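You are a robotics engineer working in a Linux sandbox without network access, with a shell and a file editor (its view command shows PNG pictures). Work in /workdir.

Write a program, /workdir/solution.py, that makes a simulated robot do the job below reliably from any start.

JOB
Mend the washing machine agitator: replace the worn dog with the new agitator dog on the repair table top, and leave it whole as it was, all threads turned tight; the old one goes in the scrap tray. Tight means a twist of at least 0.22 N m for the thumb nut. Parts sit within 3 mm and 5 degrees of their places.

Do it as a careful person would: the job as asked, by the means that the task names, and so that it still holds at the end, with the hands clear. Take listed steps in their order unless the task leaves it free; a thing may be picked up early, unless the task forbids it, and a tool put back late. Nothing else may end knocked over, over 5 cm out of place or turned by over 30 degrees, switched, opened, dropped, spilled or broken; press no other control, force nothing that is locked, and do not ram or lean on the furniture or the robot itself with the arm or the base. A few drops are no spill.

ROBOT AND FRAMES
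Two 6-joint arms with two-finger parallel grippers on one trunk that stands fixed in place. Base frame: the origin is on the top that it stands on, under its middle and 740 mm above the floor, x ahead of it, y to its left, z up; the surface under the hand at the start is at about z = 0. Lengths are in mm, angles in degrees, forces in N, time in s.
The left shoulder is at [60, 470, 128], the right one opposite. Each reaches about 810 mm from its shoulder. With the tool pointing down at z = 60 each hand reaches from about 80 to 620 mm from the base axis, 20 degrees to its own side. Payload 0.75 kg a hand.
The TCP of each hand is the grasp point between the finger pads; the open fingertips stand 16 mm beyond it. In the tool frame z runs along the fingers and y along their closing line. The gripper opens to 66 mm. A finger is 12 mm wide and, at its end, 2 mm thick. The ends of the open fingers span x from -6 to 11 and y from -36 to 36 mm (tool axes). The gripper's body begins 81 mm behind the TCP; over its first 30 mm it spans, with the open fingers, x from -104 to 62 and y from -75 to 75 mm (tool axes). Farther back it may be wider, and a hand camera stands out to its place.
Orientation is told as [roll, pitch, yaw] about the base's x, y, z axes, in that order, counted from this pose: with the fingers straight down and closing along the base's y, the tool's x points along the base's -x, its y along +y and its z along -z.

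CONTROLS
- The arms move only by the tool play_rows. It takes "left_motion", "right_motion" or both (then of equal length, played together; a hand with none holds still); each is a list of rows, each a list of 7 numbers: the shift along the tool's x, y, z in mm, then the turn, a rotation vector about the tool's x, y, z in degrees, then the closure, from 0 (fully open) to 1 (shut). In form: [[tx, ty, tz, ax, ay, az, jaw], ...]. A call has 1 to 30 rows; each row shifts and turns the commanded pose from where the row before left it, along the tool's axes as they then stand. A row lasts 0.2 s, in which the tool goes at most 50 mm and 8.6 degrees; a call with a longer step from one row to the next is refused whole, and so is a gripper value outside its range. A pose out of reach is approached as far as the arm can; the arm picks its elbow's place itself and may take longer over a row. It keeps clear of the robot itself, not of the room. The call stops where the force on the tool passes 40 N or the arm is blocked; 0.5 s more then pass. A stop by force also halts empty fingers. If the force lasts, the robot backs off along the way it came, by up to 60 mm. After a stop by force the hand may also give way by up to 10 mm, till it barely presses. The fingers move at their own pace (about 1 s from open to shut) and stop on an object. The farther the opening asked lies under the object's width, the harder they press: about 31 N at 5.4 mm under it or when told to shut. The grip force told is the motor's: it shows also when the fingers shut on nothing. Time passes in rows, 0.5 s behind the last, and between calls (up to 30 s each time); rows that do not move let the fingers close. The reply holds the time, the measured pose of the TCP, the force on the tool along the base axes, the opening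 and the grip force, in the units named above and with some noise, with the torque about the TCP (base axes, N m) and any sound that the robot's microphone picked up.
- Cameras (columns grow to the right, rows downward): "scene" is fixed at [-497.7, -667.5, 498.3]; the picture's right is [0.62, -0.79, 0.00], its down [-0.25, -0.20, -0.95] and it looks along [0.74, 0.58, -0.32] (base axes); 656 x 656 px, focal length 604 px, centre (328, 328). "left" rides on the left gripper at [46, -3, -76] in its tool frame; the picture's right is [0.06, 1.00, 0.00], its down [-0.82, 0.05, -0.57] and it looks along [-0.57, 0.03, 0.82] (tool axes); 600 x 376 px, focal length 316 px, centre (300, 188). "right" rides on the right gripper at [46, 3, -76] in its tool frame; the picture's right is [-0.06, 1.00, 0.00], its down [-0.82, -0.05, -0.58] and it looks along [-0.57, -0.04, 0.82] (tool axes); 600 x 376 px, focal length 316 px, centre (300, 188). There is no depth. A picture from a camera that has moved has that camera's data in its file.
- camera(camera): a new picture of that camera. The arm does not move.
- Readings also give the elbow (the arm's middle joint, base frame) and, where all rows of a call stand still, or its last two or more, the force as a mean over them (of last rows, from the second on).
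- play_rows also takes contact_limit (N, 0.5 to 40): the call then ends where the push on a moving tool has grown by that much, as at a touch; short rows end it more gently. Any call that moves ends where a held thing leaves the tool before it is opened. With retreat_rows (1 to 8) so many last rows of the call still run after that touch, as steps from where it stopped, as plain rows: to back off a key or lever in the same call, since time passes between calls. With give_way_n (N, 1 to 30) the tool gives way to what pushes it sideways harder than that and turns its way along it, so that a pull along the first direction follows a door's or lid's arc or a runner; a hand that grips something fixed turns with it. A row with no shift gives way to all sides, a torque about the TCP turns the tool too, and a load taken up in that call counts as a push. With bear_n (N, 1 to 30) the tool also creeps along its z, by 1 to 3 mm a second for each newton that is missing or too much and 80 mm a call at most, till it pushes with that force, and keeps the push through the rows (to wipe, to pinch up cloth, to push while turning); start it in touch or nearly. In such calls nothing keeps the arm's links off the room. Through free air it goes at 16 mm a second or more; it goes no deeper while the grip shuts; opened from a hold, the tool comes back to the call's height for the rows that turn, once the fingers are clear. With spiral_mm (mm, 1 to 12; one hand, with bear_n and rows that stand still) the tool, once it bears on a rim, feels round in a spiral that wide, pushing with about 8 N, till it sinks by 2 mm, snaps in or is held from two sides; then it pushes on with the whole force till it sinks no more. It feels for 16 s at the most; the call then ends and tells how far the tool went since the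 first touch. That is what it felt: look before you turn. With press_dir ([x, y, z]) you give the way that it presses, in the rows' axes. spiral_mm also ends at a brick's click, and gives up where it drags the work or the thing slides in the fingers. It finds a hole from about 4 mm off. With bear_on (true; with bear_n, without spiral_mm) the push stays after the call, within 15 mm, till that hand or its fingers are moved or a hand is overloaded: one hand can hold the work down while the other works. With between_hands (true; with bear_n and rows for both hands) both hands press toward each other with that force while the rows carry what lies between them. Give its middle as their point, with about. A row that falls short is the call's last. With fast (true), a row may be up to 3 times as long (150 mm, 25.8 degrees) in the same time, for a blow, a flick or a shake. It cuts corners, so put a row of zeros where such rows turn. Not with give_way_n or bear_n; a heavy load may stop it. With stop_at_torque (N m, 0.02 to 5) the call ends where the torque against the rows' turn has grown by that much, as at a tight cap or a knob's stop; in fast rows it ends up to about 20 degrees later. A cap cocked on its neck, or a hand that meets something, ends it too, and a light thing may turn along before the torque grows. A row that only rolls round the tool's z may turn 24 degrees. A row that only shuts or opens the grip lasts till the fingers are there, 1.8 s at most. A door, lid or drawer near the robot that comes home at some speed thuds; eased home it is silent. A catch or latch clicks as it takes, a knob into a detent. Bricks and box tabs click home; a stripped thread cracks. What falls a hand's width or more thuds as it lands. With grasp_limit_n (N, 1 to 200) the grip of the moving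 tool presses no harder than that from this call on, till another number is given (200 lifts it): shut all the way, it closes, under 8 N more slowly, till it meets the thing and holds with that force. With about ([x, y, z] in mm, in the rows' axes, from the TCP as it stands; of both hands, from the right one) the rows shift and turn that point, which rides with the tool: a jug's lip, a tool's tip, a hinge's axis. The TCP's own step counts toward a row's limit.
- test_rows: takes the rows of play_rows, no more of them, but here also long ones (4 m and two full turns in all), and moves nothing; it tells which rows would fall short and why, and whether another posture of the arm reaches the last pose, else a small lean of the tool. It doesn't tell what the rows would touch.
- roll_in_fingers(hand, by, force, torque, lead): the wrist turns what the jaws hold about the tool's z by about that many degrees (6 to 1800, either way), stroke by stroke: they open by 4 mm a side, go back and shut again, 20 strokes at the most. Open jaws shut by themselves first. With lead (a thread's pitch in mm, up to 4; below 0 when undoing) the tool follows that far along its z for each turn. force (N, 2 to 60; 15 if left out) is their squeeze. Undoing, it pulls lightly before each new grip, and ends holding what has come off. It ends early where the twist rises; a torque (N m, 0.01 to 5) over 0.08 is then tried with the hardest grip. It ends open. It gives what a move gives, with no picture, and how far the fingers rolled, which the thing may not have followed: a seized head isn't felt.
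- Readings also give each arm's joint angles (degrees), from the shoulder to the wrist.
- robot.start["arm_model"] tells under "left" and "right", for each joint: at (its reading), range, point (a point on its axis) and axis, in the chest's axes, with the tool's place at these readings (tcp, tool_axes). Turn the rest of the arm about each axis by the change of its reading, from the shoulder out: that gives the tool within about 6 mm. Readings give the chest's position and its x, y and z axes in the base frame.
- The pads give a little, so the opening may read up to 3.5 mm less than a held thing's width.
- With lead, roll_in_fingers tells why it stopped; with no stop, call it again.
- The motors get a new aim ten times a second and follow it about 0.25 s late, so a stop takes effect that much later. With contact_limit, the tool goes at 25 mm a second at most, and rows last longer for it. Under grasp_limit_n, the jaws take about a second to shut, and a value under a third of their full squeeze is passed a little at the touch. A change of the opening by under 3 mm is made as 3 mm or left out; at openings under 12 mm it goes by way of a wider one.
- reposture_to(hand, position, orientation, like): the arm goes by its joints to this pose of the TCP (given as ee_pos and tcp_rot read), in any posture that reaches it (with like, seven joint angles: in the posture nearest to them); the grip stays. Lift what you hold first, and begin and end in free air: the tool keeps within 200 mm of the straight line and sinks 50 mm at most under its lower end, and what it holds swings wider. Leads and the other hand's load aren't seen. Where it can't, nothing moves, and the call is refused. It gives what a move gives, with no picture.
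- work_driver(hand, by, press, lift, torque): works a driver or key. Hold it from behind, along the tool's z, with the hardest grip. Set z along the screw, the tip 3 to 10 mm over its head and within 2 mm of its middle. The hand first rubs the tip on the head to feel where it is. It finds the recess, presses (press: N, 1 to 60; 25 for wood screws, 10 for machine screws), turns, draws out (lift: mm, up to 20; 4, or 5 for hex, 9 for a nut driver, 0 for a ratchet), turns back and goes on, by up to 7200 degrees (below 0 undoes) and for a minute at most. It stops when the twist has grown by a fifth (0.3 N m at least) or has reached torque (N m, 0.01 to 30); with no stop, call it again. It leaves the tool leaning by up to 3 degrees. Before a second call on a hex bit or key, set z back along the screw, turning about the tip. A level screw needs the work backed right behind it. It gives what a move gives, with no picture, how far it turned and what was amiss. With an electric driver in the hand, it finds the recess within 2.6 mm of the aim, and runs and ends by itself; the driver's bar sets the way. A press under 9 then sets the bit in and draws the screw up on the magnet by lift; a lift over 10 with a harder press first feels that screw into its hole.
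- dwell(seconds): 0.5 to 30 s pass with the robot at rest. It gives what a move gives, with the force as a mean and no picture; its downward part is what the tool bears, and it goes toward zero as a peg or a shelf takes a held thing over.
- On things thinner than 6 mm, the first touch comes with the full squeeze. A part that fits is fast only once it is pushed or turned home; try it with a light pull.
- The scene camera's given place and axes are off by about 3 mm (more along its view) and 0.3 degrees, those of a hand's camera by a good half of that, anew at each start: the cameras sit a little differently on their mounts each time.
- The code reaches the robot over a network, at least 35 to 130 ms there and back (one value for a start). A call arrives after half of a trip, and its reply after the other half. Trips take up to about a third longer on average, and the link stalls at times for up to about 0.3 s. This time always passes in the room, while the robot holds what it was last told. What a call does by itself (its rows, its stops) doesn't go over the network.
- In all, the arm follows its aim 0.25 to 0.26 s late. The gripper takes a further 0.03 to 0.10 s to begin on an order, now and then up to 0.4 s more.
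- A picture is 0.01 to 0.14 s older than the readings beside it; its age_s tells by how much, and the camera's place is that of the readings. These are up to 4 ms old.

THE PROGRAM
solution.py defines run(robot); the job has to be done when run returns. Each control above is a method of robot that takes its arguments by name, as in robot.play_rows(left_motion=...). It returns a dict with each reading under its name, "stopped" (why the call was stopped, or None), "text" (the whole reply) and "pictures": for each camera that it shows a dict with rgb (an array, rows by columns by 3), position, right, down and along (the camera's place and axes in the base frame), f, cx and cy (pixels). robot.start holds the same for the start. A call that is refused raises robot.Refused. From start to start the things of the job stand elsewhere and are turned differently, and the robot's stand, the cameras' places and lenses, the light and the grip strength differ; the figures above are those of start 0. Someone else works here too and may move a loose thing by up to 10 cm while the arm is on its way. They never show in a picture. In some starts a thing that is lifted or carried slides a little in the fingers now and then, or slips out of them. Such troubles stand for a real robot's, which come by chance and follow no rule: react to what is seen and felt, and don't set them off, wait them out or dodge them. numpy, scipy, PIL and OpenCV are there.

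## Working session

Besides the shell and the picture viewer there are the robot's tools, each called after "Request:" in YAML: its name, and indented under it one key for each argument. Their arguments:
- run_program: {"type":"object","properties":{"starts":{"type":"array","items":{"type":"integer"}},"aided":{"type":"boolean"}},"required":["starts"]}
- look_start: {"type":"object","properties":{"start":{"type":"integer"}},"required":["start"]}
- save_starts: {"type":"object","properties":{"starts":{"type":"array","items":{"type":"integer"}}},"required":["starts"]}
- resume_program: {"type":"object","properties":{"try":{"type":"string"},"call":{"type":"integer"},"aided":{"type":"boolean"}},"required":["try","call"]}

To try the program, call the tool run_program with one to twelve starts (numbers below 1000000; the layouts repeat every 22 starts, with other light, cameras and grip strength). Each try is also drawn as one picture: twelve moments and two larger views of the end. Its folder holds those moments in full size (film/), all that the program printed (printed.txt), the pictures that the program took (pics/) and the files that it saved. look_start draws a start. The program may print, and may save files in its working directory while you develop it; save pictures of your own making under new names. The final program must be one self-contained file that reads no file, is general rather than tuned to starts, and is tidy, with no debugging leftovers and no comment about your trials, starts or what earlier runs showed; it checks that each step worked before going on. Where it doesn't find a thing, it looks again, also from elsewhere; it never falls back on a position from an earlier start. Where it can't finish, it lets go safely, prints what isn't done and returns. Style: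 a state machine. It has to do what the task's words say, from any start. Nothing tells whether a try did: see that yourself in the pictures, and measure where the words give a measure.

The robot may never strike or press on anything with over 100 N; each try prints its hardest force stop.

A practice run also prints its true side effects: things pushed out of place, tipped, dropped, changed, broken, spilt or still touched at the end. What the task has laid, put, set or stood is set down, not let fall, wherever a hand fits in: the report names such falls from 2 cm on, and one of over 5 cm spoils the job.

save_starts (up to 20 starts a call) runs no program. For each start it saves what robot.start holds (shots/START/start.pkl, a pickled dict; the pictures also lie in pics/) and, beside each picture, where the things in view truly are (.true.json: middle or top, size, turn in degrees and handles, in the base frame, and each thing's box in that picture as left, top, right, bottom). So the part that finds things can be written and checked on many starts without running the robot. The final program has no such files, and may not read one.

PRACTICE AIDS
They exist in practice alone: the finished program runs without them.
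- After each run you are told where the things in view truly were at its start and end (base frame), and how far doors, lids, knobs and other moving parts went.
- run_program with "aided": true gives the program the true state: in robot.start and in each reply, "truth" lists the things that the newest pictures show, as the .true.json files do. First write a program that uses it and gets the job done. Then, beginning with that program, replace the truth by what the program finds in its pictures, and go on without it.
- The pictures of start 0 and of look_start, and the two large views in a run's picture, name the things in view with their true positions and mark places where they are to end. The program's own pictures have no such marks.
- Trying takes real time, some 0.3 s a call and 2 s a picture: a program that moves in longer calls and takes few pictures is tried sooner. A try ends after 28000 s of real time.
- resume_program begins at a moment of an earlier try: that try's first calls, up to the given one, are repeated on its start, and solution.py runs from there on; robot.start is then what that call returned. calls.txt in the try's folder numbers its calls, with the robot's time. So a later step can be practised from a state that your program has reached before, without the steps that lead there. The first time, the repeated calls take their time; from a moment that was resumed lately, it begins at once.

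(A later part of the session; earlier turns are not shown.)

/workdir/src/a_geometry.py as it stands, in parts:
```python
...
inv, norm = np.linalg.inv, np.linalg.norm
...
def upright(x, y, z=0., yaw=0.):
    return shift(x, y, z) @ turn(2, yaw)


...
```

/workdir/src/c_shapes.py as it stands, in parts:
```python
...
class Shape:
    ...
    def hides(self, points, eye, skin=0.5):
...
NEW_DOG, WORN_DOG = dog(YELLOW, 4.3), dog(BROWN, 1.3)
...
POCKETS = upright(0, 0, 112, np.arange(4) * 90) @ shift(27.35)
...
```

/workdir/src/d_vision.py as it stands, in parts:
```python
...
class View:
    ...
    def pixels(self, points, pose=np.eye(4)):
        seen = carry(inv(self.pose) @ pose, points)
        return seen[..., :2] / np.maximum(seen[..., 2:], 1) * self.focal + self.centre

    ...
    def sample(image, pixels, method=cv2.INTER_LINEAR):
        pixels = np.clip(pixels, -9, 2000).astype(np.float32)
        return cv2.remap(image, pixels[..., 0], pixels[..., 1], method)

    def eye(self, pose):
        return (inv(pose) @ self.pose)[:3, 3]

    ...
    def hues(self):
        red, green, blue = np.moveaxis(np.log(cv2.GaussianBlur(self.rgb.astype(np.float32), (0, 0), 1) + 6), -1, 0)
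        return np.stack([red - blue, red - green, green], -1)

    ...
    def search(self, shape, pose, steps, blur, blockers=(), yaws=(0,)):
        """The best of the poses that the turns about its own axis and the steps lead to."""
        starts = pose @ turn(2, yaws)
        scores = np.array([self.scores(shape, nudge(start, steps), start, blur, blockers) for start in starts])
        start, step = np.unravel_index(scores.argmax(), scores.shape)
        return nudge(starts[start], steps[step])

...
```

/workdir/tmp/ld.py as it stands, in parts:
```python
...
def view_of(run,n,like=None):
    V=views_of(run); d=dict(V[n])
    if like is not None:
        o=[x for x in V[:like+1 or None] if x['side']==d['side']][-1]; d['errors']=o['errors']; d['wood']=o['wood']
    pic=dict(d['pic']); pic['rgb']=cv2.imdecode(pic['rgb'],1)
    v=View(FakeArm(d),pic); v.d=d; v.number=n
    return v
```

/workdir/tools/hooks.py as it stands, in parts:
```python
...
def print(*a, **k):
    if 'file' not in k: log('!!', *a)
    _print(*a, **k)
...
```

```bash
cd /workdir; cut -c1-200 runs/029_start9/out.txt | grep -v " fly \|settle\|grip " | sed -n '/STATE DOG_OUT/,/STATE SLEEVE_ON/p' | head -70;  cut -c1-200 runs/029_start21/out.txt | grep -v " fly \|settle\|grip " | sed -n '/STATE CUP_ON/,$p' | head -70
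```

```text
[282 t468 r1027] STATE DOG_OUT cpu 29 mem 265
[282 t468 r1027] scrap_dog 
[286 t475 r1036]  sight  agitator (208.6,-200.4,1.2|177.0,0.0) 6.0 -> True (208.8,-200.2,0.7|176.3,0.0) T(208,-199,0|-93,0) #59 e0.66 c0.37 all[0.66]
[286 t475 r1036]  gauge  worn dog -> 2.0 seat 112.0 T(180,-197,112|177,0) #59 e0.65 c0.31 all[0.65]
[286 t475 r1036]  approach worn dog 
[289 t481 r1045]   sight  agitator (208.8,-200.2,0.7|176.3,0.0) 10.0 -> True (209.8,-200.3,0.1|176.0,0.0) T(208,-199,0|-93,0) #60 e0.62 c0.47 all[0.62]
[297 t491 r1057]   lower (182.5,-198.4,137.1|-4.0,0.0) 7.0 -> 0.7 at (181.9,-200.3,137.8|-4.0,0.1) F 2.8
[298 t491 r1058]   sight  agitator (209.8,-200.3,0.1|176.0,0.0) 10.0 -> True (209.0,-199.9,0.6|176.4,0.0) T(208,-199,0|-93,0) #61 e0.62 c0.31 all[0.62]
[302 t497 r1065]  lift right
[303 t498 r1068]   pull 7.0 -> True F -3.8 (181.1,-198.8,143.3|-3.7,0.3)
[306 t502 r1076]   behold worn dog change [ 0.15  0.19 -0.36 -0.06  0.2   0.21] hold [-0.33  0.19 24.5 ] (182.2,-198.8,222.4|176.0,0.4) T(180,-197,222|177,0) #62 e0.82 c0.42 all[0.82]
[306 t502 r1076]  set_down right (220.0,0.0,0.0|-60.0,0.0)
[309 t510 r1091]   behold worn dog change [ 0.  0.  0.  0. -0. -0.] hold [-0.33  0.19 24.5 ] (220.2,-1.2,35.7|-60.0,0.2) T(221,-2,34|-59,0) #63 e0.71 c-0.12 all[0.71]
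[309 t510 r1091] !! While trying to put the worn dog in the scrap tray: the worn dog lies askew in the fingers.
[309 t510 r1091] recover 
[309 t510 r1091]  set_down right (215.0,0.0,0.0|-120.0,0.0)
[311 t513 r1098]   behold worn dog change [ 0.49  0.09 -0.46  0.1   0.52 -0.71] hold [ 0.16  0.28 24.04] (211.8,-3.2,32.2|-119.1,1.2) T(210,-4,29|-119,1) #64 e0.84 c0.27 all[0.84]
[318 t520 r1109]   lower (215.2,-0.3,14.0|59.5,0.7) 3.0 -> 12.5 at (214.6,-0.6,26.5|59.4,0.9) F 4.0
[318 t520 r1109]   release right
[322 t523 r1115]   sight  worn dog (214.4,-0.2,2.5|-120.1,0.0) 10.0 -> True (215.9,-0.2,1.8|-121.6,0.0) T(214,-1,0|-120,0) #65 e0.72 c0.57 all[0.72, 0.33, 0.67, 0.46]
[322 t523 r1115]  locate worn dog
[325 t535 r1131]   sight  worn dog (215.9,-0.2,1.8|-121.6,0.0) 18.0 -> True (217.0,0.3,1.8|-120.9,0.0) T(214,-1,0|-120,0) #66 e0.75 c0.51 all[0.75, 0.53, 0.57, 0.51]
[325 t535 r1131] STATE DOG_OUT cpu 32 mem 265
[325 t535 r1131] scrap_dog 
[325 t535 r1131]  approach worn dog 
[328 t540 r1139]   sight  worn dog (217.0,0.3,1.8|-120.9,0.0) 10.0 -> True (218.6,1.7,1.3|-121.3,0.0) T(214,-1,0|-120,0) #67 e0.60 c0.81 all[0.6, 0.37, 0.52, 0.44]
[334 t546 r1148]   lower (218.6,1.7,26.3|-31.3,0.0) 7.0 -> -1.0 at (219.4,1.3,25.3|-31.3,0.2) F 2.7
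[335 t546 r1149]   sight  worn dog (218.6,1.7,1.3|-121.3,0.0) 10.0 -> True (221.7,2.5,-2.8|59.8,0.0) T(214,-1,0|-120,0) #68 e0.66 c0.93 all[0.48, 0.4, 0.66, 0.38]
[335 t546 r1149] !! While trying to put the worn dog in the scrap tray: the worn dog has moved.
[335 t546 r1149] recover 
[338 t551 r1156]  locate worn dog
[340 t555 r1163]   sight  worn dog (221.7,2.5,-2.8|59.8,0.0) 18.0 -> True (219.3,-0.2,-2.8|-119.7,0.0) T(214,-1,0|-120,0) #69 e0.90 c0.48 all[0.65, 0.4, 0.9, 0.56]
[340 t555 r1163] STATE DOG_OUT cpu 34 mem 265
[340 t555 r1163] scrap_dog 
[340 t555 r1163]  approach worn dog 
[343 t562 r1172]   sight  worn dog (219.3,-0.2,-2.8|-119.7,0.0) 10.0 -> True (220.1,1.3,-2.0|-122.2,0.0) T(214,-1,0|-120,0) #70 e0.64 c0.90 all[0.64, 0.41, 0.53, 0.44]
[349 t568 r1181]   lower (220.1,1.3,23.0|-32.2,0.0) 7.0 -> 0.8 at (220.3,-0.6,23.8|-32.2,0.1) F 1.8
[350 t568 r1183]   sight  worn dog (220.1,1.3,-2.0|-122.2,0.0) 10.0 -> True (221.3,1.7,-3.0|-119.8,0.0) T(214,-1,0|-120,0) #71 e0.65 c0.93 all[0.65, 0.45, 0.64, 0.41]
[353 t573 r1189]  lift left
[354 t574 r1192]   pull 7.0 -> True F -3.7 (220.4,1.5,28.3|-29.5,0.4)
[357 t577 r1198]   behold worn dog change [-0.51  0.93  1.62  0.24  2.13 -0.09] hold [-0.78  0.93 26.32] (222.1,1.1,30.9|-119.5,2.4) T(215,0,36|-120,0) #72 e0.67 c0.66 all[0.67]
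[359 t580 r1204]  sight  scrap tray (216.3,226.6,-0.5|73.3,0.0) 10.0 -> True (216.7,226.1,-1.3|73.8,0.0) T(212,225,0|-107,0) #73 e0.72 c0.61 all[0.72]
[359 t580 r1204]  set_down left (216.7,226.1,2.7|-136.2,0.0)
[361 t582 r1208]   behold worn dog change [-0.12  0.01  0.28 -0.18  0.01 -0.08] hold [-0.9   0.94 26.6 ] (217.0,226.0,37.5|-136.1,0.4) T(210,226,42|-136,2) #74 e0.63 c0.56 all[0.63]
[370 t590 r1223]   lower (214.7,226.8,19.2|-46.4,2.1) 3.0 -> 6.1 at (215.7,226.1,25.3|-46.1,2.5) F 20.6
[370 t590 r1223]   release left
[374 t594 r1231]   sight  worn dog (217.8,225.2,-1.2|-136.0,0.0) 10.0 -> True (216.5,226.2,0.9|-137.3,0.0) T(210,225,4|-137,0) #75 e0.64 c0.71 all[0.64, 0.56, 0.51, 0.32]
[374 t594 r1231] STATE DOG_IN cpu 36 mem 265
[374 t594 r1231] put_on new dog
[377 t602 r1244]  sight  agitator (209.0,-199.9,0.6|176.4,0.0) 10.0 -> True (209.6,-200.6,-0.1|176.2,0.0) T(208,-199,0|-93,0) #76 e0.62 c0.62 all[0.62]
[377 t602 r1244]  approach new dog 
[381 t608 r1256]   sight  new dog (199.8,-363.2,1.1|-145.1,0.0) 10.0 -> True (199.4,-362.1,1.3|-144.7,0.0) T(200,-362,0|-146,0) #77 e0.89 c0.72 all[0.89, 0.52, 0.54, 0.43]
[387 t615 r1265]   lower (199.4,-362.1,26.3|35.3,0.0) 7.0 -> 1.7 at (197.1,-363.5,28.1|35.4,0.1) F 1.2
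[388 t615 r1267]   sight  new dog (199.4,-362.1,1.3|-144.7,0.0) 10.0 -> True (199.8,-361.6,-0.5|-144.6,0.0) T(200,-362,0|-146,0) #78 e0.83 c0.51 all[0.83, 0.39, 0.49, 0.51]
[393 t623 r1278]  lift right
[394 t624 r1281]   pull 7.0 -> True F -4.1 (198.1,-363.0,31.4|35.5,0.1)
[397 t627 r1287]   behold new dog change [-0.47  0.33  0.05 -0.12  0.91 -0.3 ] hold [-1.23  0.33 25.28] (199.1,-362.3,34.9|-143.9,0.9) T(199,-363,36|-144,0) #79 e0.87 c0.43 all[0.87]
[397 t627 r1287]  insert right new dog 3.0
[400 t633 r1301]   behold new dog change [-0.44  0.15  0.54 -0.14 -0.33 -0.53] hold [-1.67  0.47 25.82] (183.5,-197.7,220.2|176.9,0.1) T(180,-197,221|176,0) #80 e0.87 c0.50 all[0.87]
[406 t642 r1320]   lower (180.4,-199.0,129.7|-4.6,0.6) 2.5 -> 13.5 at (182.4,-198.8,143.2|-4.8,0.8) F 11.4
[408 t643 r1325]   behold new dog change [-0.16  0.02 -1.1  -0.07 -1.58 -0.14] hold [-1.83  0.49 24.72] (185.3,-198.8,120.8|176.2,2.0) T(182,-198,120|175,1) #81 e0.84 c0.58 all[0.84]
[415 t650 r1341]   lower (179.6,-198.9,128.7|-4.8,1.0) 2.5 -> 8.8 at (179.9,-198.1,137.5|-5.1,0.9) F 11.1
[415 t650 r1341]  release right
[419 t655 r1349]  sight  agitator (209.6,-200.6,-0.1|176.2,0.0) 10.0 -> True (209.6,-200.6,-0.7|176.6,0.0) T(208,-199,0|-93,0) #82 e0.59 c0.61 all[0.59]
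[419 t655 r1349]  gauge  new dog -> -3.75 seat 112.0 T(179,-197,112|175,0) #82 e0.63 c0.97 all[0.63]
[419 t655 r1349] !! While trying to set in the new dog: the new dog is not on its seat.
[419 t655 r1349] recover 
[422 t659 r1356]  locate agitator
[424 t662 r1362]   sight  agitator (209.6,-200.6,-0.7|176.6,0.0) 67.0 -> True (209.6,-200.9,0.0|175.3,0.0) T(208,-199,0|-93,0) #83 e0.60 c0.53 all[0.6]
[424 t662 r1362]  gauge  new dog -> -0.75 seat 112.0 T(179,-197,112|175,0) #83 e0.78 c0.77 all[0.78]
[638 t940 r2124] STATE CUP_ON cpu 37 mem 270
[638 t940 r2124] press_on 
[640 t944 r2130]  sight  agitator (195.7,-180.6,-0.3|-172.0,0.0) 10.0 -> True (196.5,-180.6,-0.3|-172.0,0.0) T(192,-172,0|-88,0) #104 e0.88 c0.61 all[0.88]
[640 t944 r2130]  approach cup 
[643 t949 r2137]   sight  cup (365.1,-24.8,-0.9|-119.7,0.0) 10.0 -> False (365.1,-24.8,-0.9|-119.7,0.0) T(359,47,0|158,0) #105 e0.09 c-0.41 all[0.09]
[643 t949 r2137] !! While trying to press on the cup: the cup is not where it was.
[643 t949 r2137] recover 
[645 t951 r2140]  locate cup
[647 t955 r2146]   sight  cup (365.1,-24.8,-0.9|-119.7,0.0) 33.0 -> False (365.1,-24.8,-0.9|-119.7,0.0) T(359,47,0|158,0) #106 e0.29 c0.39 all[0.29]
[651 t966 r2163]   sight  cup (370.5,42.0,0.0|-0.0,0.0) 33.0 -> True (360.0,43.0,-2.3|0.0,0.0) T(359,47,0|158,0) #107 e0.98 c0.79 all[0.98]
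[651 t966 r2163] STATE CUP_ON cpu 37 mem 270
[651 t966 r2163] press_on 
[654 t975 r2174]  sight  agitator (196.5,-180.6,-0.3|-172.0,0.0) 10.0 -> True (196.0,-180.6,-0.4|-172.0,0.0) T(192,-172,0|-88,0) #108 e0.88 c0.61 all[0.88]
[654 t975 r2174]  approach cup 
[658 t985 r2190]   sight  cup (360.0,43.0,-2.3|0.0,0.0) 10.0 -> True (359.7,43.0,-2.0|0.0,0.0) T(359,47,0|158,0) #109 e0.98 c0.80 all[0.98]
[666 t994 r2202]   lower (359.7,43.0,69.0|-60.0,0.0) 7.0 -> 3.8 at (361.9,41.3,72.8|-59.9,0.2) F 2.5
[667 t994 r2203]   sight  cup (359.7,43.0,-2.0|0.0,0.0) 10.0 -> True (359.6,43.1,-1.8|0.0,0.0) T(359,47,0|158,0) #110 e0.96 c0.79 all[0.96]
[672 t1001 r2210]  lift left
[673 t1003 r2213]   pull 10.0 -> True F -4.3 (360.7,43.3,79.2|-60.0,0.4)
[676 t1006 r2220]   behold cup change [ 0.37  0.23 -0.09 -0.14 -0.21 -0.  ] hold [ 0.24  0.23 71.63] (360.7,42.8,32.5|-0.0,0.1) T(360,46,34|157,0) #111 e0.93 c0.66 all[0.93]
[676 t1006 r2220]  set_down left (355.0,0.0,0.0|-0.0,0.0)
[678 t1008 r2225]   behold cup change [ 0.02  0.03  0.01 -0.03  0.02 -0.  ] hold [ 0.26  0.26 71.64] (355.2,-0.4,38.0|-0.3,0.3) T(355,3,40|157,0) #112 e0.93 c0.66 all[0.93]
[683 t1013 r2234]   lower (355.2,-0.5,61.6|-60.0,0.3) 3.0 -> 14.5 at (354.4,-0.1,76.1|-60.0,0.3) F 2.4
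[683 t1013 r2234]   release left
[687 t1016 r2241]   sight  cup (354.3,0.5,4.5|0.0,0.0) 10.0 -> True (353.3,4.9,-1.9|0.0,0.0) T(353,9,0|158,0) #113 e0.98 c0.79 all[0.98]
[687 t1016 r2241]  approach cup 
[692 t1030 r2258]   sight  cup (353.3,4.9,-1.9|0.0,0.0) 10.0 -> True (362.1,-2.9,1.8|0.0,0.0) T(353,9,0|158,0) #114 e0.97 c0.80 all[0.97]
[695 t1032 r2262]   sight  cup (362.1,-2.9,1.8|0.0,0.0) 10.0 -> True (362.0,-3.1,1.8|0.0,0.0) T(353,9,0|158,0) #115 e0.96 c0.89 all[0.96]
[703 t1040 r2272]   lower (362.0,-3.1,72.8|60.0,0.0) 7.0 -> 2.7 at (363.7,-2.9,75.5|59.9,0.3) F 2.5
[704 t1040 r2273]   sight  cup (362.0,-3.1,1.8|0.0,0.0) 10.0 -> True (361.5,-3.2,2.1|0.0,0.0) T(353,9,0|158,0) #116 e0.89 c0.81 all[0.89]
[708 t1046 r2280]  lift right
[709 t1048 r2283]   pull 10.0 -> True F -4.0 (362.4,-3.6,87.8|59.9,0.2)
[712 t1050 r2287]   behold cup change [-1.4  -1.74 -0.08  0.15  0.13 -0.  ] hold [-1.85 -1.74 70.64] (364.8,-3.1,42.0|-0.0,0.2) T(355,8,40|158,0) #117 e0.89 c0.65 all[0.89]
[712 t1050 r2287]  insert right cup 9.0
[716 t1057 r2298]   behold cup change [ 0.01 -0.06 -0.02  0.1   0.01 -0.  ] hold [-1.83 -1.8  70.62] (196.1,-185.1,221.1|4.6,0.2) T(191,-177,220|163,0) #118 e0.86 c0.66 all[0.86]
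[728 t1070 r2322]   lower (193.8,-181.8,223.2|64.5,0.3) 3.5 -> 10.5 at (194.4,-182.2,233.7|64.4,1.1) F 11.7
[731 t1073 r2329]   >> heard: snap
[731 t1073 r2329]  press_cup right -> F 16.0 (198.7,-177.9,162.2|4.4,2.6)
[731 t1073 r2329]  release right
[735 t1077 r2335]  sight  agitator (196.0,-180.6,-0.4|-172.0,0.0) 10.0 -> True (196.3,-180.8,0.8|-172.0,0.0) T(192,-172,0|-88,0) #119 e0.89 c0.40 all[0.89]
[735 t1077 r2335]  gauge  cup -> 0.5 seat 161.0 T(192,-172,161|164,0) #119 e0.91 c0.82 all[0.91]
[735 t1077 r2335] STATE SLIDE_BACK cpu 40 mem 270
[735 t1077 r2335] slide cup (38.1,-242.5,0.0|-0.0,0.0)
[735 t1077 r2335]  approach cup 
[738 t1082 r2341]   sight  agitator (196.3,-180.8,0.8|-172.0,0.0) 10.0 -> True (195.5,-180.4,0.9|-172.0,0.0) T(192,-172,0|-88,0) #120 e0.97 c0.85 all[0.97]
[744 t1088 r2346]   lower (200.8,-182.9,230.8|-25.5,40.0) 7.0 -> 1.2 at (200.4,-182.9,231.9|-25.3,40.0) F 2.3
[745 t1088 r2347]   sight  agitator (195.5,-180.4,0.9|-172.0,0.0) 10.0 -> True (196.2,-180.8,1.3|-172.0,0.0) T(192,-172,0|-88,0) #121 e0.95 c0.84 all[0.95]
[751 t1098 r2370]  release right
[755 t1102 r2377]  sight  agitator (38.2,-242.9,1.3|-172.0,0.0) 10.0 -> True (37.9,-244.2,0.1|-172.0,0.0) T(36,-240,0|-89,0) #122 e0.96 c0.83 all[0.96]
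[755 t1102 r2377] withdraw 
[758 t1108 r2383] !! The agitator is mended.
[758 t1108 r2383] end cpu 41 mem 270
```

```bash
cd /workdir; cat tmp/ld.py; cat > tmp/cr.py <<'E'
import sys,cv2,numpy as np,glob
# crops around magenta overlay: args run:prefix ...
ims=[]
for a in sys.argv[2:]:
    run,n=a.split(':')
    for f in sorted(glob.glob(f'/workdir/runs/{run}/fits/{n}*')):
        im=cv2.imread(f); m=(im[...,0]>170)&(im[...,2]>170)&(im[...,1]<110)
        ys,xs=np.nonzero(m); cx,cy=(int(np.median(xs)),int(np.median(ys))) if len(xs) else (600,376)
        h=150; pad=cv2.copyMakeBorder(im,h,h,h,h,0); c=pad[cy:cy+2*h,cx:cx+2*h].copy()
        cv2.putText(c,run[4:]+' '+f.split('/')[-1][:-4],(3,14),0,.45,(0,255,0),1); ims.append(c)
cols=int(sys.argv[1])
while len(ims)%cols: ims.append(ims[0]*0)
cv2.imwrite('/workdir/tmp/m.png',np.vstack([np.hstack(ims[i:i+cols]) for i in range(0,len(ims),cols)]))
E
python3 tmp/cr.py 5 029_start2:059_g 029_start2:072 029_start2:075 029_start2:076 029_start2:070 029_start9:063 029_start9:068 029_start9:071 029_start9:082_g 029_start9:059_g
```

```text
exec(open('/workdir/tools/dev.py').read())
class FakeArm(Arm):
    def __init__(s, d):
        s.side=d['side']; s.sign=1 if s.side=='left' else -1; s.shoulder=shift(60,470*s.sign,128)
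        s.errors=d['errors']; s.mount=d['mount']; s.wood=d['wood']; s.gap=d['gap']; s.load=None; s.hold=d['hold']
_V={}
def views_of(run):
    if run not in _V: _V[run]=pickle.load(open(f'/workdir/runs/{run}/views.pkl','rb'))
    return _V[run]
def view_of(run,n,like=None):
    V=views_of(run); d=dict(V[n])
    if like is not None:
        o=[x for x in V[:like+1 or None] if x['side']==d['side']][-1]; d['errors']=o['errors']; d['wood']=o['wood']
    pic=dict(d['pic']); pic['rgb']=cv2.imdecode(pic['rgb'],1)
    v=View(FakeArm(d),pic); v.d=d; v.number=n
    return v
```

View /workdir/tmp/m.png

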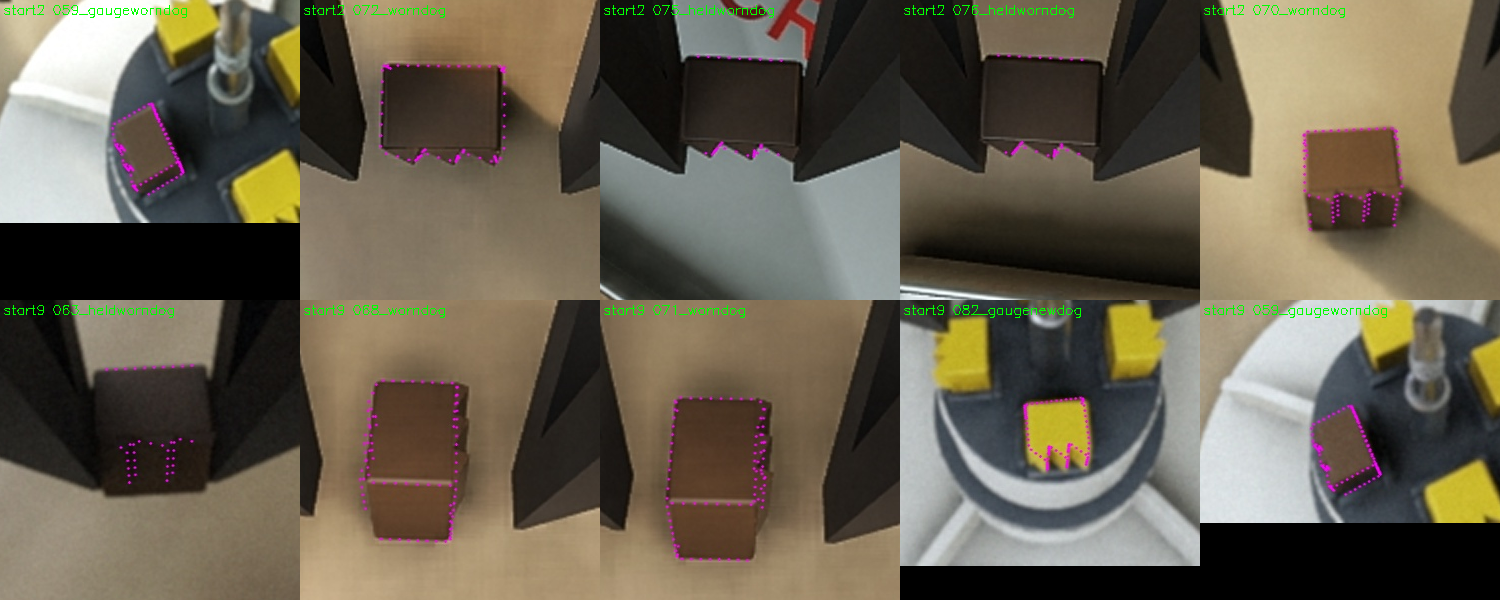

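```bash
cd /workdir; cat tools/dev.py | head -12; sort -k2 -n tmp/ps.txt | tail -2; cat > tmp/mv.py <<'E'
import pickle,sys,glob,numpy as np
for run in sorted(glob.glob(f'/workdir/runs/{sys.argv[1]}_*')):
    V=pickle.load(open(run+'/views.pkl','rb')); last={}; held={}
    out=[]
    for n,d in enumerate(V):
        for k,o in d['truth'].items():
            if 'centre' not in o: continue
            p=np.array([*o['centre'][:2],o['foot_top_z'][0],o['yaw']])
            if k in last and np.linalg.norm(p[:2]-last[k][1][:2])>12 and p[2]<6 and last[k][1][2]<6:
                out.append(f"{k} #{last[k][0]}{last[k][1].round().astype(int).tolist()}->#{n}{p.round().astype(int).tolist()}")
            last[k]=(n,p)
    print(run[-10:],*out,sep='\n    ')
E
python3 tmp/mv.py 029
```

```text
import glob, pickle, json, os
for _f in sorted(glob.glob('/workdir/src/[a-z]_*.py')): exec(compile(open(_f).read(), _f, 'exec'))
np.set_printoptions(precision=2, suppress=True, linewidth=170)
def write(path, im): cv2.imwrite(path, np.ascontiguousarray(im[..., ::-1]))
def grid(ims, cols):
    ims = list(ims); h = max(i.shape[0] for i in ims); w = max(i.shape[1] for i in ims)
    ims = [np.pad(i, ((0, h-i.shape[0]), (0, w-i.shape[1]), (0, 0))) for i in ims]
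    while len(ims) % cols: ims.append(ims[0]*0)
    return np.vstack([np.hstack(ims[i:i+cols]) for i in range(0, len(ims), cols)])
def dots(rgb, items, sc=3, box=None, text='', gamma=1., size=14):
    im = cv2.resize((255*(rgb/255.)**gamma).astype('uint8'), None, fx=sc, fy=sc, interpolation=cv2.INTER_CUBIC)
    for uv, col in items:
20:11:17 1584 0.88
20:11:47 1625 1.42
029_start0
    agitator base #29[200, -99, 0, -104]->#30[229, -249, 0, -104]
29_start10
    agitator base #108[196, 236, 0, -56]->#109[204, 224, 0, -56]
29_start13
    agitator base #29[131, -221, 0, -118]->#30[173, -268, 0, -118]
    agitator base #105[163, -277, 0, -118]->#106[131, -222, 0, -118]
29_start17
    agitator base #29[84, 203, 0, -91]->#30[194, 245, 0, -92]
    agitator base #111[185, 258, 0, -93]->#112[83, 201, 0, -93]
029_start2
    agitator base #29[86, -255, 0, -90]->#30[177, -265, 0, -91]
29_start21
    agitator base #29[35, -239, 0, -86]->#30[204, -144, 0, -86]
    softener cup #64[358, -14, 0, 158]->#65[359, 47, 0, 158]
    agitator base #121[192, -172, 0, -88]->#122[36, -240, 0, -89]
029_start6
029_start9
    agitator base #29[197, -115, 0, -95]->#30[207, -195, 0, -94]
    agitator base #117[208, -203, 0, -94]->#118[198, -114, 0, -94]
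```

```bash
cd /workdir; for s in 9 10 13 17 21; do echo == $s; cut -c1-150 runs/029_start$s/out.txt | sed -n '/STATE NUT_ON/,/STATE CUP_ON/p' | grep "turn_nut\|gauge\|lower\|heard" | sed 's/\[[^]]*\] *//' | cut -c1-110 | tail -8; done
```

```text
== 9
gauge  nut -> 0.25 seat 179.2 T(208,-200,178|-114,0) #106 e0.63 c0.95 all[0.63]
turn_nut right 284.6 1.2 -> False j6 125 tq 0.11 F 1.9 (207.3,-202.3,200.1|-59.7,0.5) seat 178.4
gauge  nut -> -0.25 seat 178.4 T(208,-202,177|-40,0) #107 e0.55 c0.97 all[0.55]
turn_nut right 284.6 1.2 -> False j6 124 tq 0.14 F 2.3 (208.3,-203.5,198.3|-60.0,0.4) seat 177.2
gauge  nut -> 0.0 seat 177.2 T(208,-202,176|37,0) #108 e0.67 c0.95 all[0.67]
turn_nut right 284.6 1.2 -> True j6 48 tq -0.27 F 2.0 (208.2,-203.8,198.1|16.8,0.3) seat 176.5
turn_nut right 35.0 4.0 -> False j6 81 tq 0.5 F 10.6 (208.1,-204.0,197.9|-16.1,0.2) seat 176.4
gauge  nut -> 1.75 seat 176.4 T(208,-203,175|156,0) #109 e0.44 c1.00 all[0.44]
== 10
gauge  nut -> 0.5 seat 178.3 T(197,233,178|-34,0) #97 e0.64 c0.98 all[0.64]
turn_nut left 284.1 1.2 -> False j6 124 tq 0.12 F 0.9 (201.9,235.0,198.8|172.6,0.8) seat 177.8
gauge  nut -> -0.75 seat 177.8 T(196,235,177|41,0) #98 e0.63 c1.00 all[0.63]
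turn_nut left 284.5 1.2 -> False j6 124 tq 0.2 F 1.4 (200.8,236.3,196.9|172.6,0.7) seat 176.1
gauge  nut -> 0.75 seat 176.1 T(196,236,176|118,0) #99 e0.69 c1.00 all[0.69]
turn_nut left 284.3 1.2 -> True j6 -102 tq -0.32 F 2.7 (201.5,235.6,198.9|38.6,0.1) seat 176.6
turn_nut left 35.0 4.0 -> False j6 -69 tq 0.61 F 12.3 (201.6,236.1,198.6|5.9,0.3) seat 176.5
gauge  nut -> 0.75 seat 176.5 T(196,236,175|25,0) #100 e0.57 c1.00 all[0.57]
== 13
gauge  nut -> -0.5 seat 178.7 T(163,-278,178|-178,0) #94 e0.69 c0.80 all[0.69]
turn_nut right 283.9 1.2 -> False j6 124 tq 0.14 F -0.8 (165.0,-277.3,198.4|-62.9,0.4) seat 177.2
gauge  nut -> 0.0 seat 177.2 T(163,-278,177|-102,0) #95 e0.69 c0.81 all[0.69]
turn_nut right 284.1 1.2 -> False j6 124 tq 0.22 F 1.6 (165.0,-277.5,197.5|-63.0,0.6) seat 176.3
gauge  nut -> 0.0 seat 176.3 T(163,-277,176|-25,0) #96 e0.68 c0.76 all[0.68]
turn_nut right 284.2 1.2 -> True j6 -100 tq -0.26 F 0.0 (163.1,-276.3,197.3|161.2,0.0) seat 176.1
turn_nut right 35.0 4.0 -> False j6 -67 tq 0.53 F 12.4 (163.3,-275.5,197.2|128.4,0.6) seat 176.0
gauge  nut -> 0.0 seat 176.0 T(163,-277,175|-120,0) #97 e0.65 c0.98 all[0.65]
== 17
gauge  nut -> -0.25 seat 179.0 T(185,257,178|-120,0) #100 e0.73 c0.99 all[0.73]
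turn_nut left 285.2 1.2 -> False j6 124 tq 0.08 F 0.5 (187.8,250.1,198.6|174.8,0.6) seat 177.8
gauge  nut -> -0.25 seat 177.8 T(185,257,177|-46,0) #101 e0.72 c1.00 all[0.72]
turn_nut left 284.3 1.2 -> False j6 124 tq 0.14 F 0.4 (185.6,251.4,197.2|174.6,0.6) seat 176.6
gauge  nut -> 0.0 seat 176.6 T(184,258,176|31,0) #102 e0.67 c0.99 all[0.67]
turn_nut left 284.2 1.2 -> True j6 -103 tq -0.29 F -0.4 (185.9,249.5,197.8|42.7,0.4) seat 176.4
turn_nut left 35.0 4.0 -> False j6 -70 tq 0.55 F 12.2 (185.6,250.5,197.4|9.9,0.6) seat 176.3
gauge  nut -> 1.0 seat 176.3 T(185,258,175|-59,0) #103 e0.57 c0.96 all[0.57]
== 21
gauge  nut -> 0.0 seat 178.5 T(195,-168,178|-111,0) #100 e0.71 c0.79 all[0.71]
turn_nut right 284.4 1.2 -> False j6 125 tq 0.12 F 1.6 (198.8,-179.7,197.7|-58.9,0.7) seat 177.6
gauge  nut -> 0.5 seat 177.6 T(193,-171,177|-36,0) #101 e0.65 c0.74 all[0.65]
turn_nut right 283.5 1.2 -> False j6 124 tq 0.16 F 5.2 (197.3,-181.6,197.5|-58.3,0.8) seat 177.1
gauge  nut -> 0.0 seat 177.1 T(192,-172,176|42,0) #102 e0.58 c0.80 all[0.58]
turn_nut right 283.8 1.2 -> True j6 -120 tq -0.28 F -0.2 (193.7,-180.0,197.0|-174.0,0.8) seat 176.9
turn_nut right 35.0 4.0 -> False j6 -87 tq 0.41 F 8.4 (194.3,-178.8,196.7|153.4,0.5) seat 176.8
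gauge  nut -> 0.0 seat 176.8 T(192,-172,176|-30,0) #103 e0.64 c0.87 all[0.64]
```

```bash
cd /workdir; cat > tmp/bh.py <<'E'
import re,sys,glob,numpy as np
for f in sorted(glob.glob(f'/workdir/runs/{sys.argv[1]}_*/out.txt')):
    n=0
    for l in open(f):
        m=re.search(r'behold (.*) change \[([^]]*)\]',l)
        if m:
            n+=1; c=np.array(m[2].split(),float)
            if abs(c[:3]).max()>2.5 or abs(c[3:]).max()>3: print(f.split('/')[-2],re.sub(' +',' ',l)[:190].strip())
    print(f.split('/')[-2],n)
E
python3 tmp/bh.py 029; python3 tmp/bh.py '02[4-8]'
```

```text
029_start0 3
029_start10 23
029_start13 20
029_start17 [75 t162 r301] behold cup change [-4.83 0.36 8.82 -0.24 0.46 -0.01] hold [-34.35 0.31 71.81] (489.5,528.8,25.7|-59.5,0.7) T(484,540,20|-154,1) #26 e0.99 c0.76 all[0.99]
029_start17 [340 t530 r1145] behold new dog change [-0.42 -0.12 2.54 -0.19 1.75 -0.23] hold [ 3.29 -0.12 26.13] (174.3,-128.6,33.5|33.9,1.6) T(176,-129,35|34,0) #69 e0.97 c0.15 all[0.97]
029_start17 22
029_start2 17
029_start21 24
029_start6 0
029_start9 24
024_start10 10
024_start9 1
025_start9 0
026_start9 0
027_start9 0
028_start9 0
```

```bash
cd /workdir; cat > tmp/br.py <<'E'
exec(open('/workdir/tmp/ld.py').read())
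import re
rows=[]
for run in sorted(glob.glob('/workdir/runs/029_*')):
    run=run.split('/')[-1]
    for l in open(f'/workdir/runs/{run}/out.txt'):
        m=re.search(r'(behold worn dog|sight  worn dog|gauge  worn dog).*#(\d+) e([\d.]+) c(\S+)',l)
        if not m: continue
        v=view_of(run,int(m[2]))
        if m[1].startswith('behold'):
            q=re.search(r'\] \(([^|]*)\|([^,]*),',l); pose=upright(*map(float,q[1].split(',')),float(q[2]))
        elif m[1].startswith('sight'):
            q=re.search(r'-> \w+ \(([^|]*)\|([^,]*),',l); pose=upright(*map(float,q[1].split(',')),float(q[2]))
        else: pose=v.d['things']['agitator']
        if m[1].startswith('gauge'):
            prev=[x for x in open(f'/workdir/runs/{run}/out.txt') if f'#{m[2]} ' in x and 'sight' in x][0]
            q=re.search(r'-> \w+ \(([^|]*)\|([^,]*),',prev); pose=upright(*map(float,q[1].split(',')),float(q[2]))@POCKETS[0]
        sk=WORN_DOG.skin[:,:3]; sk=sk[~WORN_DOG.hides(sk,v.eye(pose))]
        sk=sk*[.7,.7,1]
        px=v.pixels(sk,pose); ok=v.sample(v.clear,px[None])[0]>.9
        h=v.sample(v.hues(),px[None])[0][ok]-v.arm.wood
        if len(h): print(run[4:],m[2],m[1][:6],m[4],np.percentile(h,25,0),np.percentile(h,50,0),np.percentile(h,75,0),'wood',v.arm.wood)
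E
python3 tmp/br.py | cut -c1-140 | awk 'NR%2==1' | head -50
```

```text
start10 56 gauge  0.18 [ 0.15  0.14 -0.79] [ 0.17  0.15 -0.66] [ 0.19  0.15 -0.63] wood [0.37 0.12 4.96]
start10 61 behold 0.32 [ 0.19  0.15 -1.28] [ 0.21  0.17 -1.21] [ 0.25  0.19 -1.08] wood [0.37 0.12 4.96]
start13 59 gauge  -0.02 [ 0.12  0.11 -0.81] [ 0.13  0.12 -0.68] [ 0.14  0.13 -0.65] wood [0.4  0.1  4.83]
start13 64 behold 0.18 [ 0.13  0.11 -1.55] [ 0.19  0.13 -1.37] [ 0.22  0.16 -1.3 ] wood [0.4  0.1  4.83]
start17 59 gauge  0.39 [ 0.17  0.14 -0.55] [ 0.17  0.14 -0.53] [ 0.19  0.15 -0.52] wood [0.31 0.1  5.  ]
start17 64 behold 0.35 [ 0.26  0.17 -1.38] [ 0.27  0.18 -1.31] [ 0.3   0.19 -1.23] wood [0.31 0.1  5.  ]
start2 59 gauge  -0.28 [ 0.07  0.08 -0.71] [ 0.09  0.08 -0.7 ] [ 0.1   0.09 -0.66] wood [0.33 0.09 5.09]
start2 63 gauge  -0.26 [ 0.07  0.08 -0.78] [ 0.09  0.08 -0.75] [ 0.1   0.09 -0.72] wood [0.33 0.09 5.09]
start2 68 behold 0.20 [ 0.16  0.1  -1.33] [ 0.19  0.11 -1.17] [ 0.21  0.13 -0.96] wood [0.33 0.09 5.09]
start2 70 sight  0.56 [ 0.32  0.17 -0.97] [ 0.42  0.23 -0.67] [ 0.44  0.23 -0.61] wood [0.33 0.09 5.09]
start2 72 sight  -0.06 [ 0.    0.06 -1.07] [ 0.04  0.08 -0.94] [ 0.05  0.09 -0.91] wood [0.39 0.13 5.03]
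start2 75 behold -0.33 [-0.09  0.02 -1.34] [-0.07  0.03 -1.28] [-0.07  0.03 -1.19] wood [0.39 0.13 5.03]
start2 77 behold -0.09 [-0.06  0.03 -1.59] [-0.04  0.04 -1.46] [-0.03  0.05 -1.3 ] wood [0.39 0.13 5.03]
start2 79 sight  0.57 [ 0.2   0.15 -0.81] [ 0.22  0.16 -0.66] [ 0.33  0.21 -0.64] wood [0.39 0.13 5.03]
start2 81 sight  -0.01 [-0.    0.06 -1.02] [ 0.03  0.08 -0.97] [ 0.07  0.1  -0.94] wood [0.39 0.13 5.03]
start2 84 behold -0.45 [-0.1   0.01 -1.22] [-0.09  0.02 -1.17] [-0.08  0.03 -1.1 ] wood [0.39 0.13 5.03]
start21 59 gauge  0.01 [ 0.1   0.11 -0.58] [ 0.12  0.12 -0.55] [ 0.13  0.12 -0.5 ] wood [0.32 0.12 4.96]
start21 63 behold 0.18 [ 0.11  0.09 -1.74] [ 0.15  0.13 -1.51] [ 0.29  0.17 -1.23] wood [0.32 0.12 4.96]
start21 65 sight  0.48 [ 0.25  0.15 -0.97] [ 0.27  0.16 -0.69] [ 0.29  0.17 -0.66] wood [0.26 0.1  5.13]
start21 67 sight  0.53 [ 0.26  0.17 -1.28] [ 0.28  0.18 -1.2 ] [ 0.34  0.19 -1.12] wood [0.26 0.1  5.13]
start21 70 behold 0.29 [ 0.19  0.14 -1.77] [ 0.22  0.15 -1.57] [ 0.24  0.16 -1.35] wood [0.26 0.1  5.13]
start9 59 gauge  0.31 [ 0.13  0.12 -0.54] [ 0.14  0.13 -0.53] [ 0.15  0.13 -0.49] wood [0.3  0.09 4.92]
start9 63 behold -0.12 [-0.09  0.03 -1.44] [-0.05  0.05 -1.24] [ 0.17  0.12 -1.03] wood [0.3  0.09 4.92]
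start9 65 sight  0.57 [ 0.24  0.17 -1.07] [ 0.25  0.19 -0.87] [ 0.27  0.19 -0.75] wood [0.3  0.09 4.92]
start9 67 sight  0.81 [ 0.34  0.19 -0.74] [ 0.35  0.2  -0.68] [ 0.36  0.2  -0.64] wood [0.33 0.12 5.17]
start9 69 sight  0.48 [ 0.14  0.13 -0.88] [ 0.16  0.13 -0.51] [ 0.25  0.17 -0.47] wood [0.33 0.12 5.17]
start9 71 sight  0.93 [ 0.35  0.22 -1.06] [ 0.37  0.22 -0.99] [ 0.39  0.23 -0.93] wood [0.33 0.12 5.17]
start9 74 behold 0.56 [ 0.3   0.19 -1.5 ] [ 0.32  0.2  -1.36] [ 0.34  0.21 -0.87] wood [0.33 0.12 5.17]
```

```bash
cd /workdir; cat > tmp/fin.py <<'E'
import pickle,sys,glob,numpy as np
# first and last true pose of the parts, relative to the base
for run in sorted(glob.glob(f'/workdir/runs/{sys.argv[1]}_*')):
    V=pickle.load(open(run+'/views.pkl','rb')); first={}; last={}
    for n,d in enumerate(V):
        T=d['truth']
        if 'agitator base' not in T: continue
        b=T['agitator base']
        for k,o in T.items():
            if 'centre' not in o: continue
            r=np.array([o['centre'][0]-b['centre'][0],o['centre'][1]-b['centre'][1],o['foot_top_z'][0],(o['yaw']-b['yaw']+180)%360-180,o['tilt']]) if k!='agitator base' else np.array([*o['centre'][:2],0,o['yaw'],o['tilt']])
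            first.setdefault(k,r); last[k]=r
    print(run.split('/')[-1],' | '.join(f"{k.split()[-1]} {(last[k]-first[k]).round(1).tolist()}" for k in ('agitator base','auger sleeve','retainer plate','thumb nut','softener cup','thrust ring') if k in first))
E
python3 tmp/fin.py 029; python3 - <<'E'
import pickle
V=pickle.load(open('/workdir/runs/029_start9/views.pkl','rb'))
for k,o in V[82]['truth'].items(): print(k,{a:b for a,b in o.items() if a not in('name','box')})
E
```

```text
029_start0 base [25.0, -158.0, 0.0, 0.0, 0.0] | sleeve [0.0, 0.0, 33.0, 0.0, 0.0] | plate [0.0, 0.0, 33.0, 0.0, 0.0] | nut [0.0, 0.0, 41.0, -73.0, 0.0] | cup [38.0, -343.0, -161.0, -121.0, 0.0] | ring [0.0, 0.0, 34.0, 0.0, 0.0]
029_start10 base [0.0, 0.0, 0.0, -2.0, 0.0] | sleeve [-1.0, 0.0, 0.0, 2.0, 0.0] | plate [0.0, 0.0, -1.0, 2.0, 0.0] | nut [0.0, 0.0, -1.0, 81.0, 0.0] | cup [0.0, 0.0, 0.0, 5.0, 0.0] | ring [-1.0, 0.0, 0.0, 0.0, 0.0]
029_start13 base [0.0, -2.0, 0.0, 0.0, 0.0] | sleeve [0.0, 1.0, 0.0, 0.0, 0.0] | plate [0.0, 0.0, -1.0, 0.0, 0.0] | nut [0.0, 0.0, -1.0, -2.0, 0.0] | cup [0.0, 0.0, 0.0, 3.0, 0.0] | ring [0.0, 0.0, 0.0, -1.0, 0.0]
029_start17 base [0.0, 0.0, 0.0, -2.0, 0.0] | sleeve [1.0, 0.0, 0.0, -2.0, 0.0] | plate [0.0, 0.0, -1.0, -8.0, 0.0] | nut [0.0, 0.0, -1.0, 34.0, 0.0] | cup [0.0, 0.0, 0.0, -3.0, 0.0] | ring [1.0, 0.0, 0.0, 0.0, 0.0]
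029_start2 base [89.0, -13.0, 0.0, 0.0, 0.0] | sleeve [241.0, 51.0, -60.0, -1.0, 0.0] | plate [116.0, 197.0, -156.0, 0.0, 0.0] | nut [22.0, -325.0, -176.0, -10.0, 0.0] | cup [267.0, 224.0, -161.0, -120.0, 0.0] | ring [1.0, -1.0, 0.0, 0.0, 0.0]
029_start21 base [0.0, -2.0, 0.0, -3.0, 0.0] | sleeve [-1.0, 1.0, 0.0, 9.0, 0.0] | plate [-1.0, 0.0, 0.0, 6.0, 0.0] | nut [0.0, 0.0, 0.0, 58.0, 0.0] | cup [0.0, 0.0, 0.0, -108.0, 0.0] | ring [0.0, 0.0, 0.0, 0.0, 0.0]
029_start6 base [0.0, 0.0, 0.0, 0.0, 0.0] | sleeve [0.0, 0.0, 0.0, 0.0, 0.0] | plate [0.0, 0.0, 0.0, 0.0, 0.0] | cup [0.0, 0.0, 2.0, 0.0, 0.0] | ring [0.0, 0.0, 0.0, 0.0, 0.0]
029_start9 base [1.0, 1.0, 0.0, 1.0, 0.0] | sleeve [1.0, 0.0, 0.0, -1.0, 0.0] | plate [0.0, 0.0, -1.0, 0.0, 0.0] | nut [0.0, 0.0, -1.0, -110.0, 0.0] | cup [0.0, 0.0, 0.0, -1.0, 0.0] | ring [1.0, 0.0, 0.0, 0.0, 0.0]
agitator base {'centre': [208.0, -199.0, 105.0], 'size': [220.0, 220.0, 210.0], 'yaw': -93.0, 'tilt': 0, 'foot_top_z': [0.0, 210.0]}
thrust ring {'centre': [209.0, -199.0, 58.0], 'size': [96.0, 96.0, 5.0], 'yaw': -93.0, 'tilt': 0, 'foot_top_z': [55.0, 60.0]}
dog carrier {'centre': [207.0, -199.0, 113.0], 'size': [77.0, 77.0, 11.0], 'yaw': -94.0, 'tilt': 0, 'foot_top_z': [107.0, 118.0]}
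agitator dog {'centre': [179.0, -197.0, 123.0], 'size': [16.0, 18.0, 22.0], 'yaw': 175.0, 'tilt': 0, 'foot_top_z': [112.0, 134.0]}
auger sleeve {'centre': [245.0, -598.0, 48.0], 'size': [124.0, 124.0, 96.0], 'yaw': 147.0, 'tilt': 0, 'foot_top_z': [0.0, 96.0]}
retainer plate {'centre': [415.0, -98.0, 10.0], 'size': [90.0, 90.0, 20.0], 'yaw': -93.0, 'tilt': 0, 'foot_top_z': [0.0, 20.0]}
thumb nut {'centre': [267.0, -448.0, 9.0], 'size': [34.0, 34.0, 18.0], 'yaw': -42.0, 'tilt': 0, 'foot_top_z': [0.0, 18.0]}
softener cup {'centre': [363.0, 3.0, 37.0], 'size': [84.0, 84.0, 73.0], 'yaw': -155.0, 'tilt': 0, 'foot_top_z': [0.0, 73.0]}
worn dog {'centre': [210.0, 225.0, 15.0], 'size': [16.0, 18.0, 22.0], 'yaw': -137.0, 'tilt': 0, 'foot_top_z': [4.0, 26.0]}
scrap {'top': [212.0, 225.0, 4.0], 'size': [124.0, 94.0], 'yaw': -107.0}
leaflet {'centre': [443.0, -407.0, 133.0], 'size': [420.0, 193.0, 265.0], 'yaw': -87.0, 'tilt': 0, 'foot_top_z': [0.0, 265.0]}
scrap tray {'centre': [212.0, 225.0, 11.0], 'size': [130.0, 100.0, 22.0], 'yaw': -107.0, 'tilt': 0, 'foot_top_z': [0.0, 22.0]}
```

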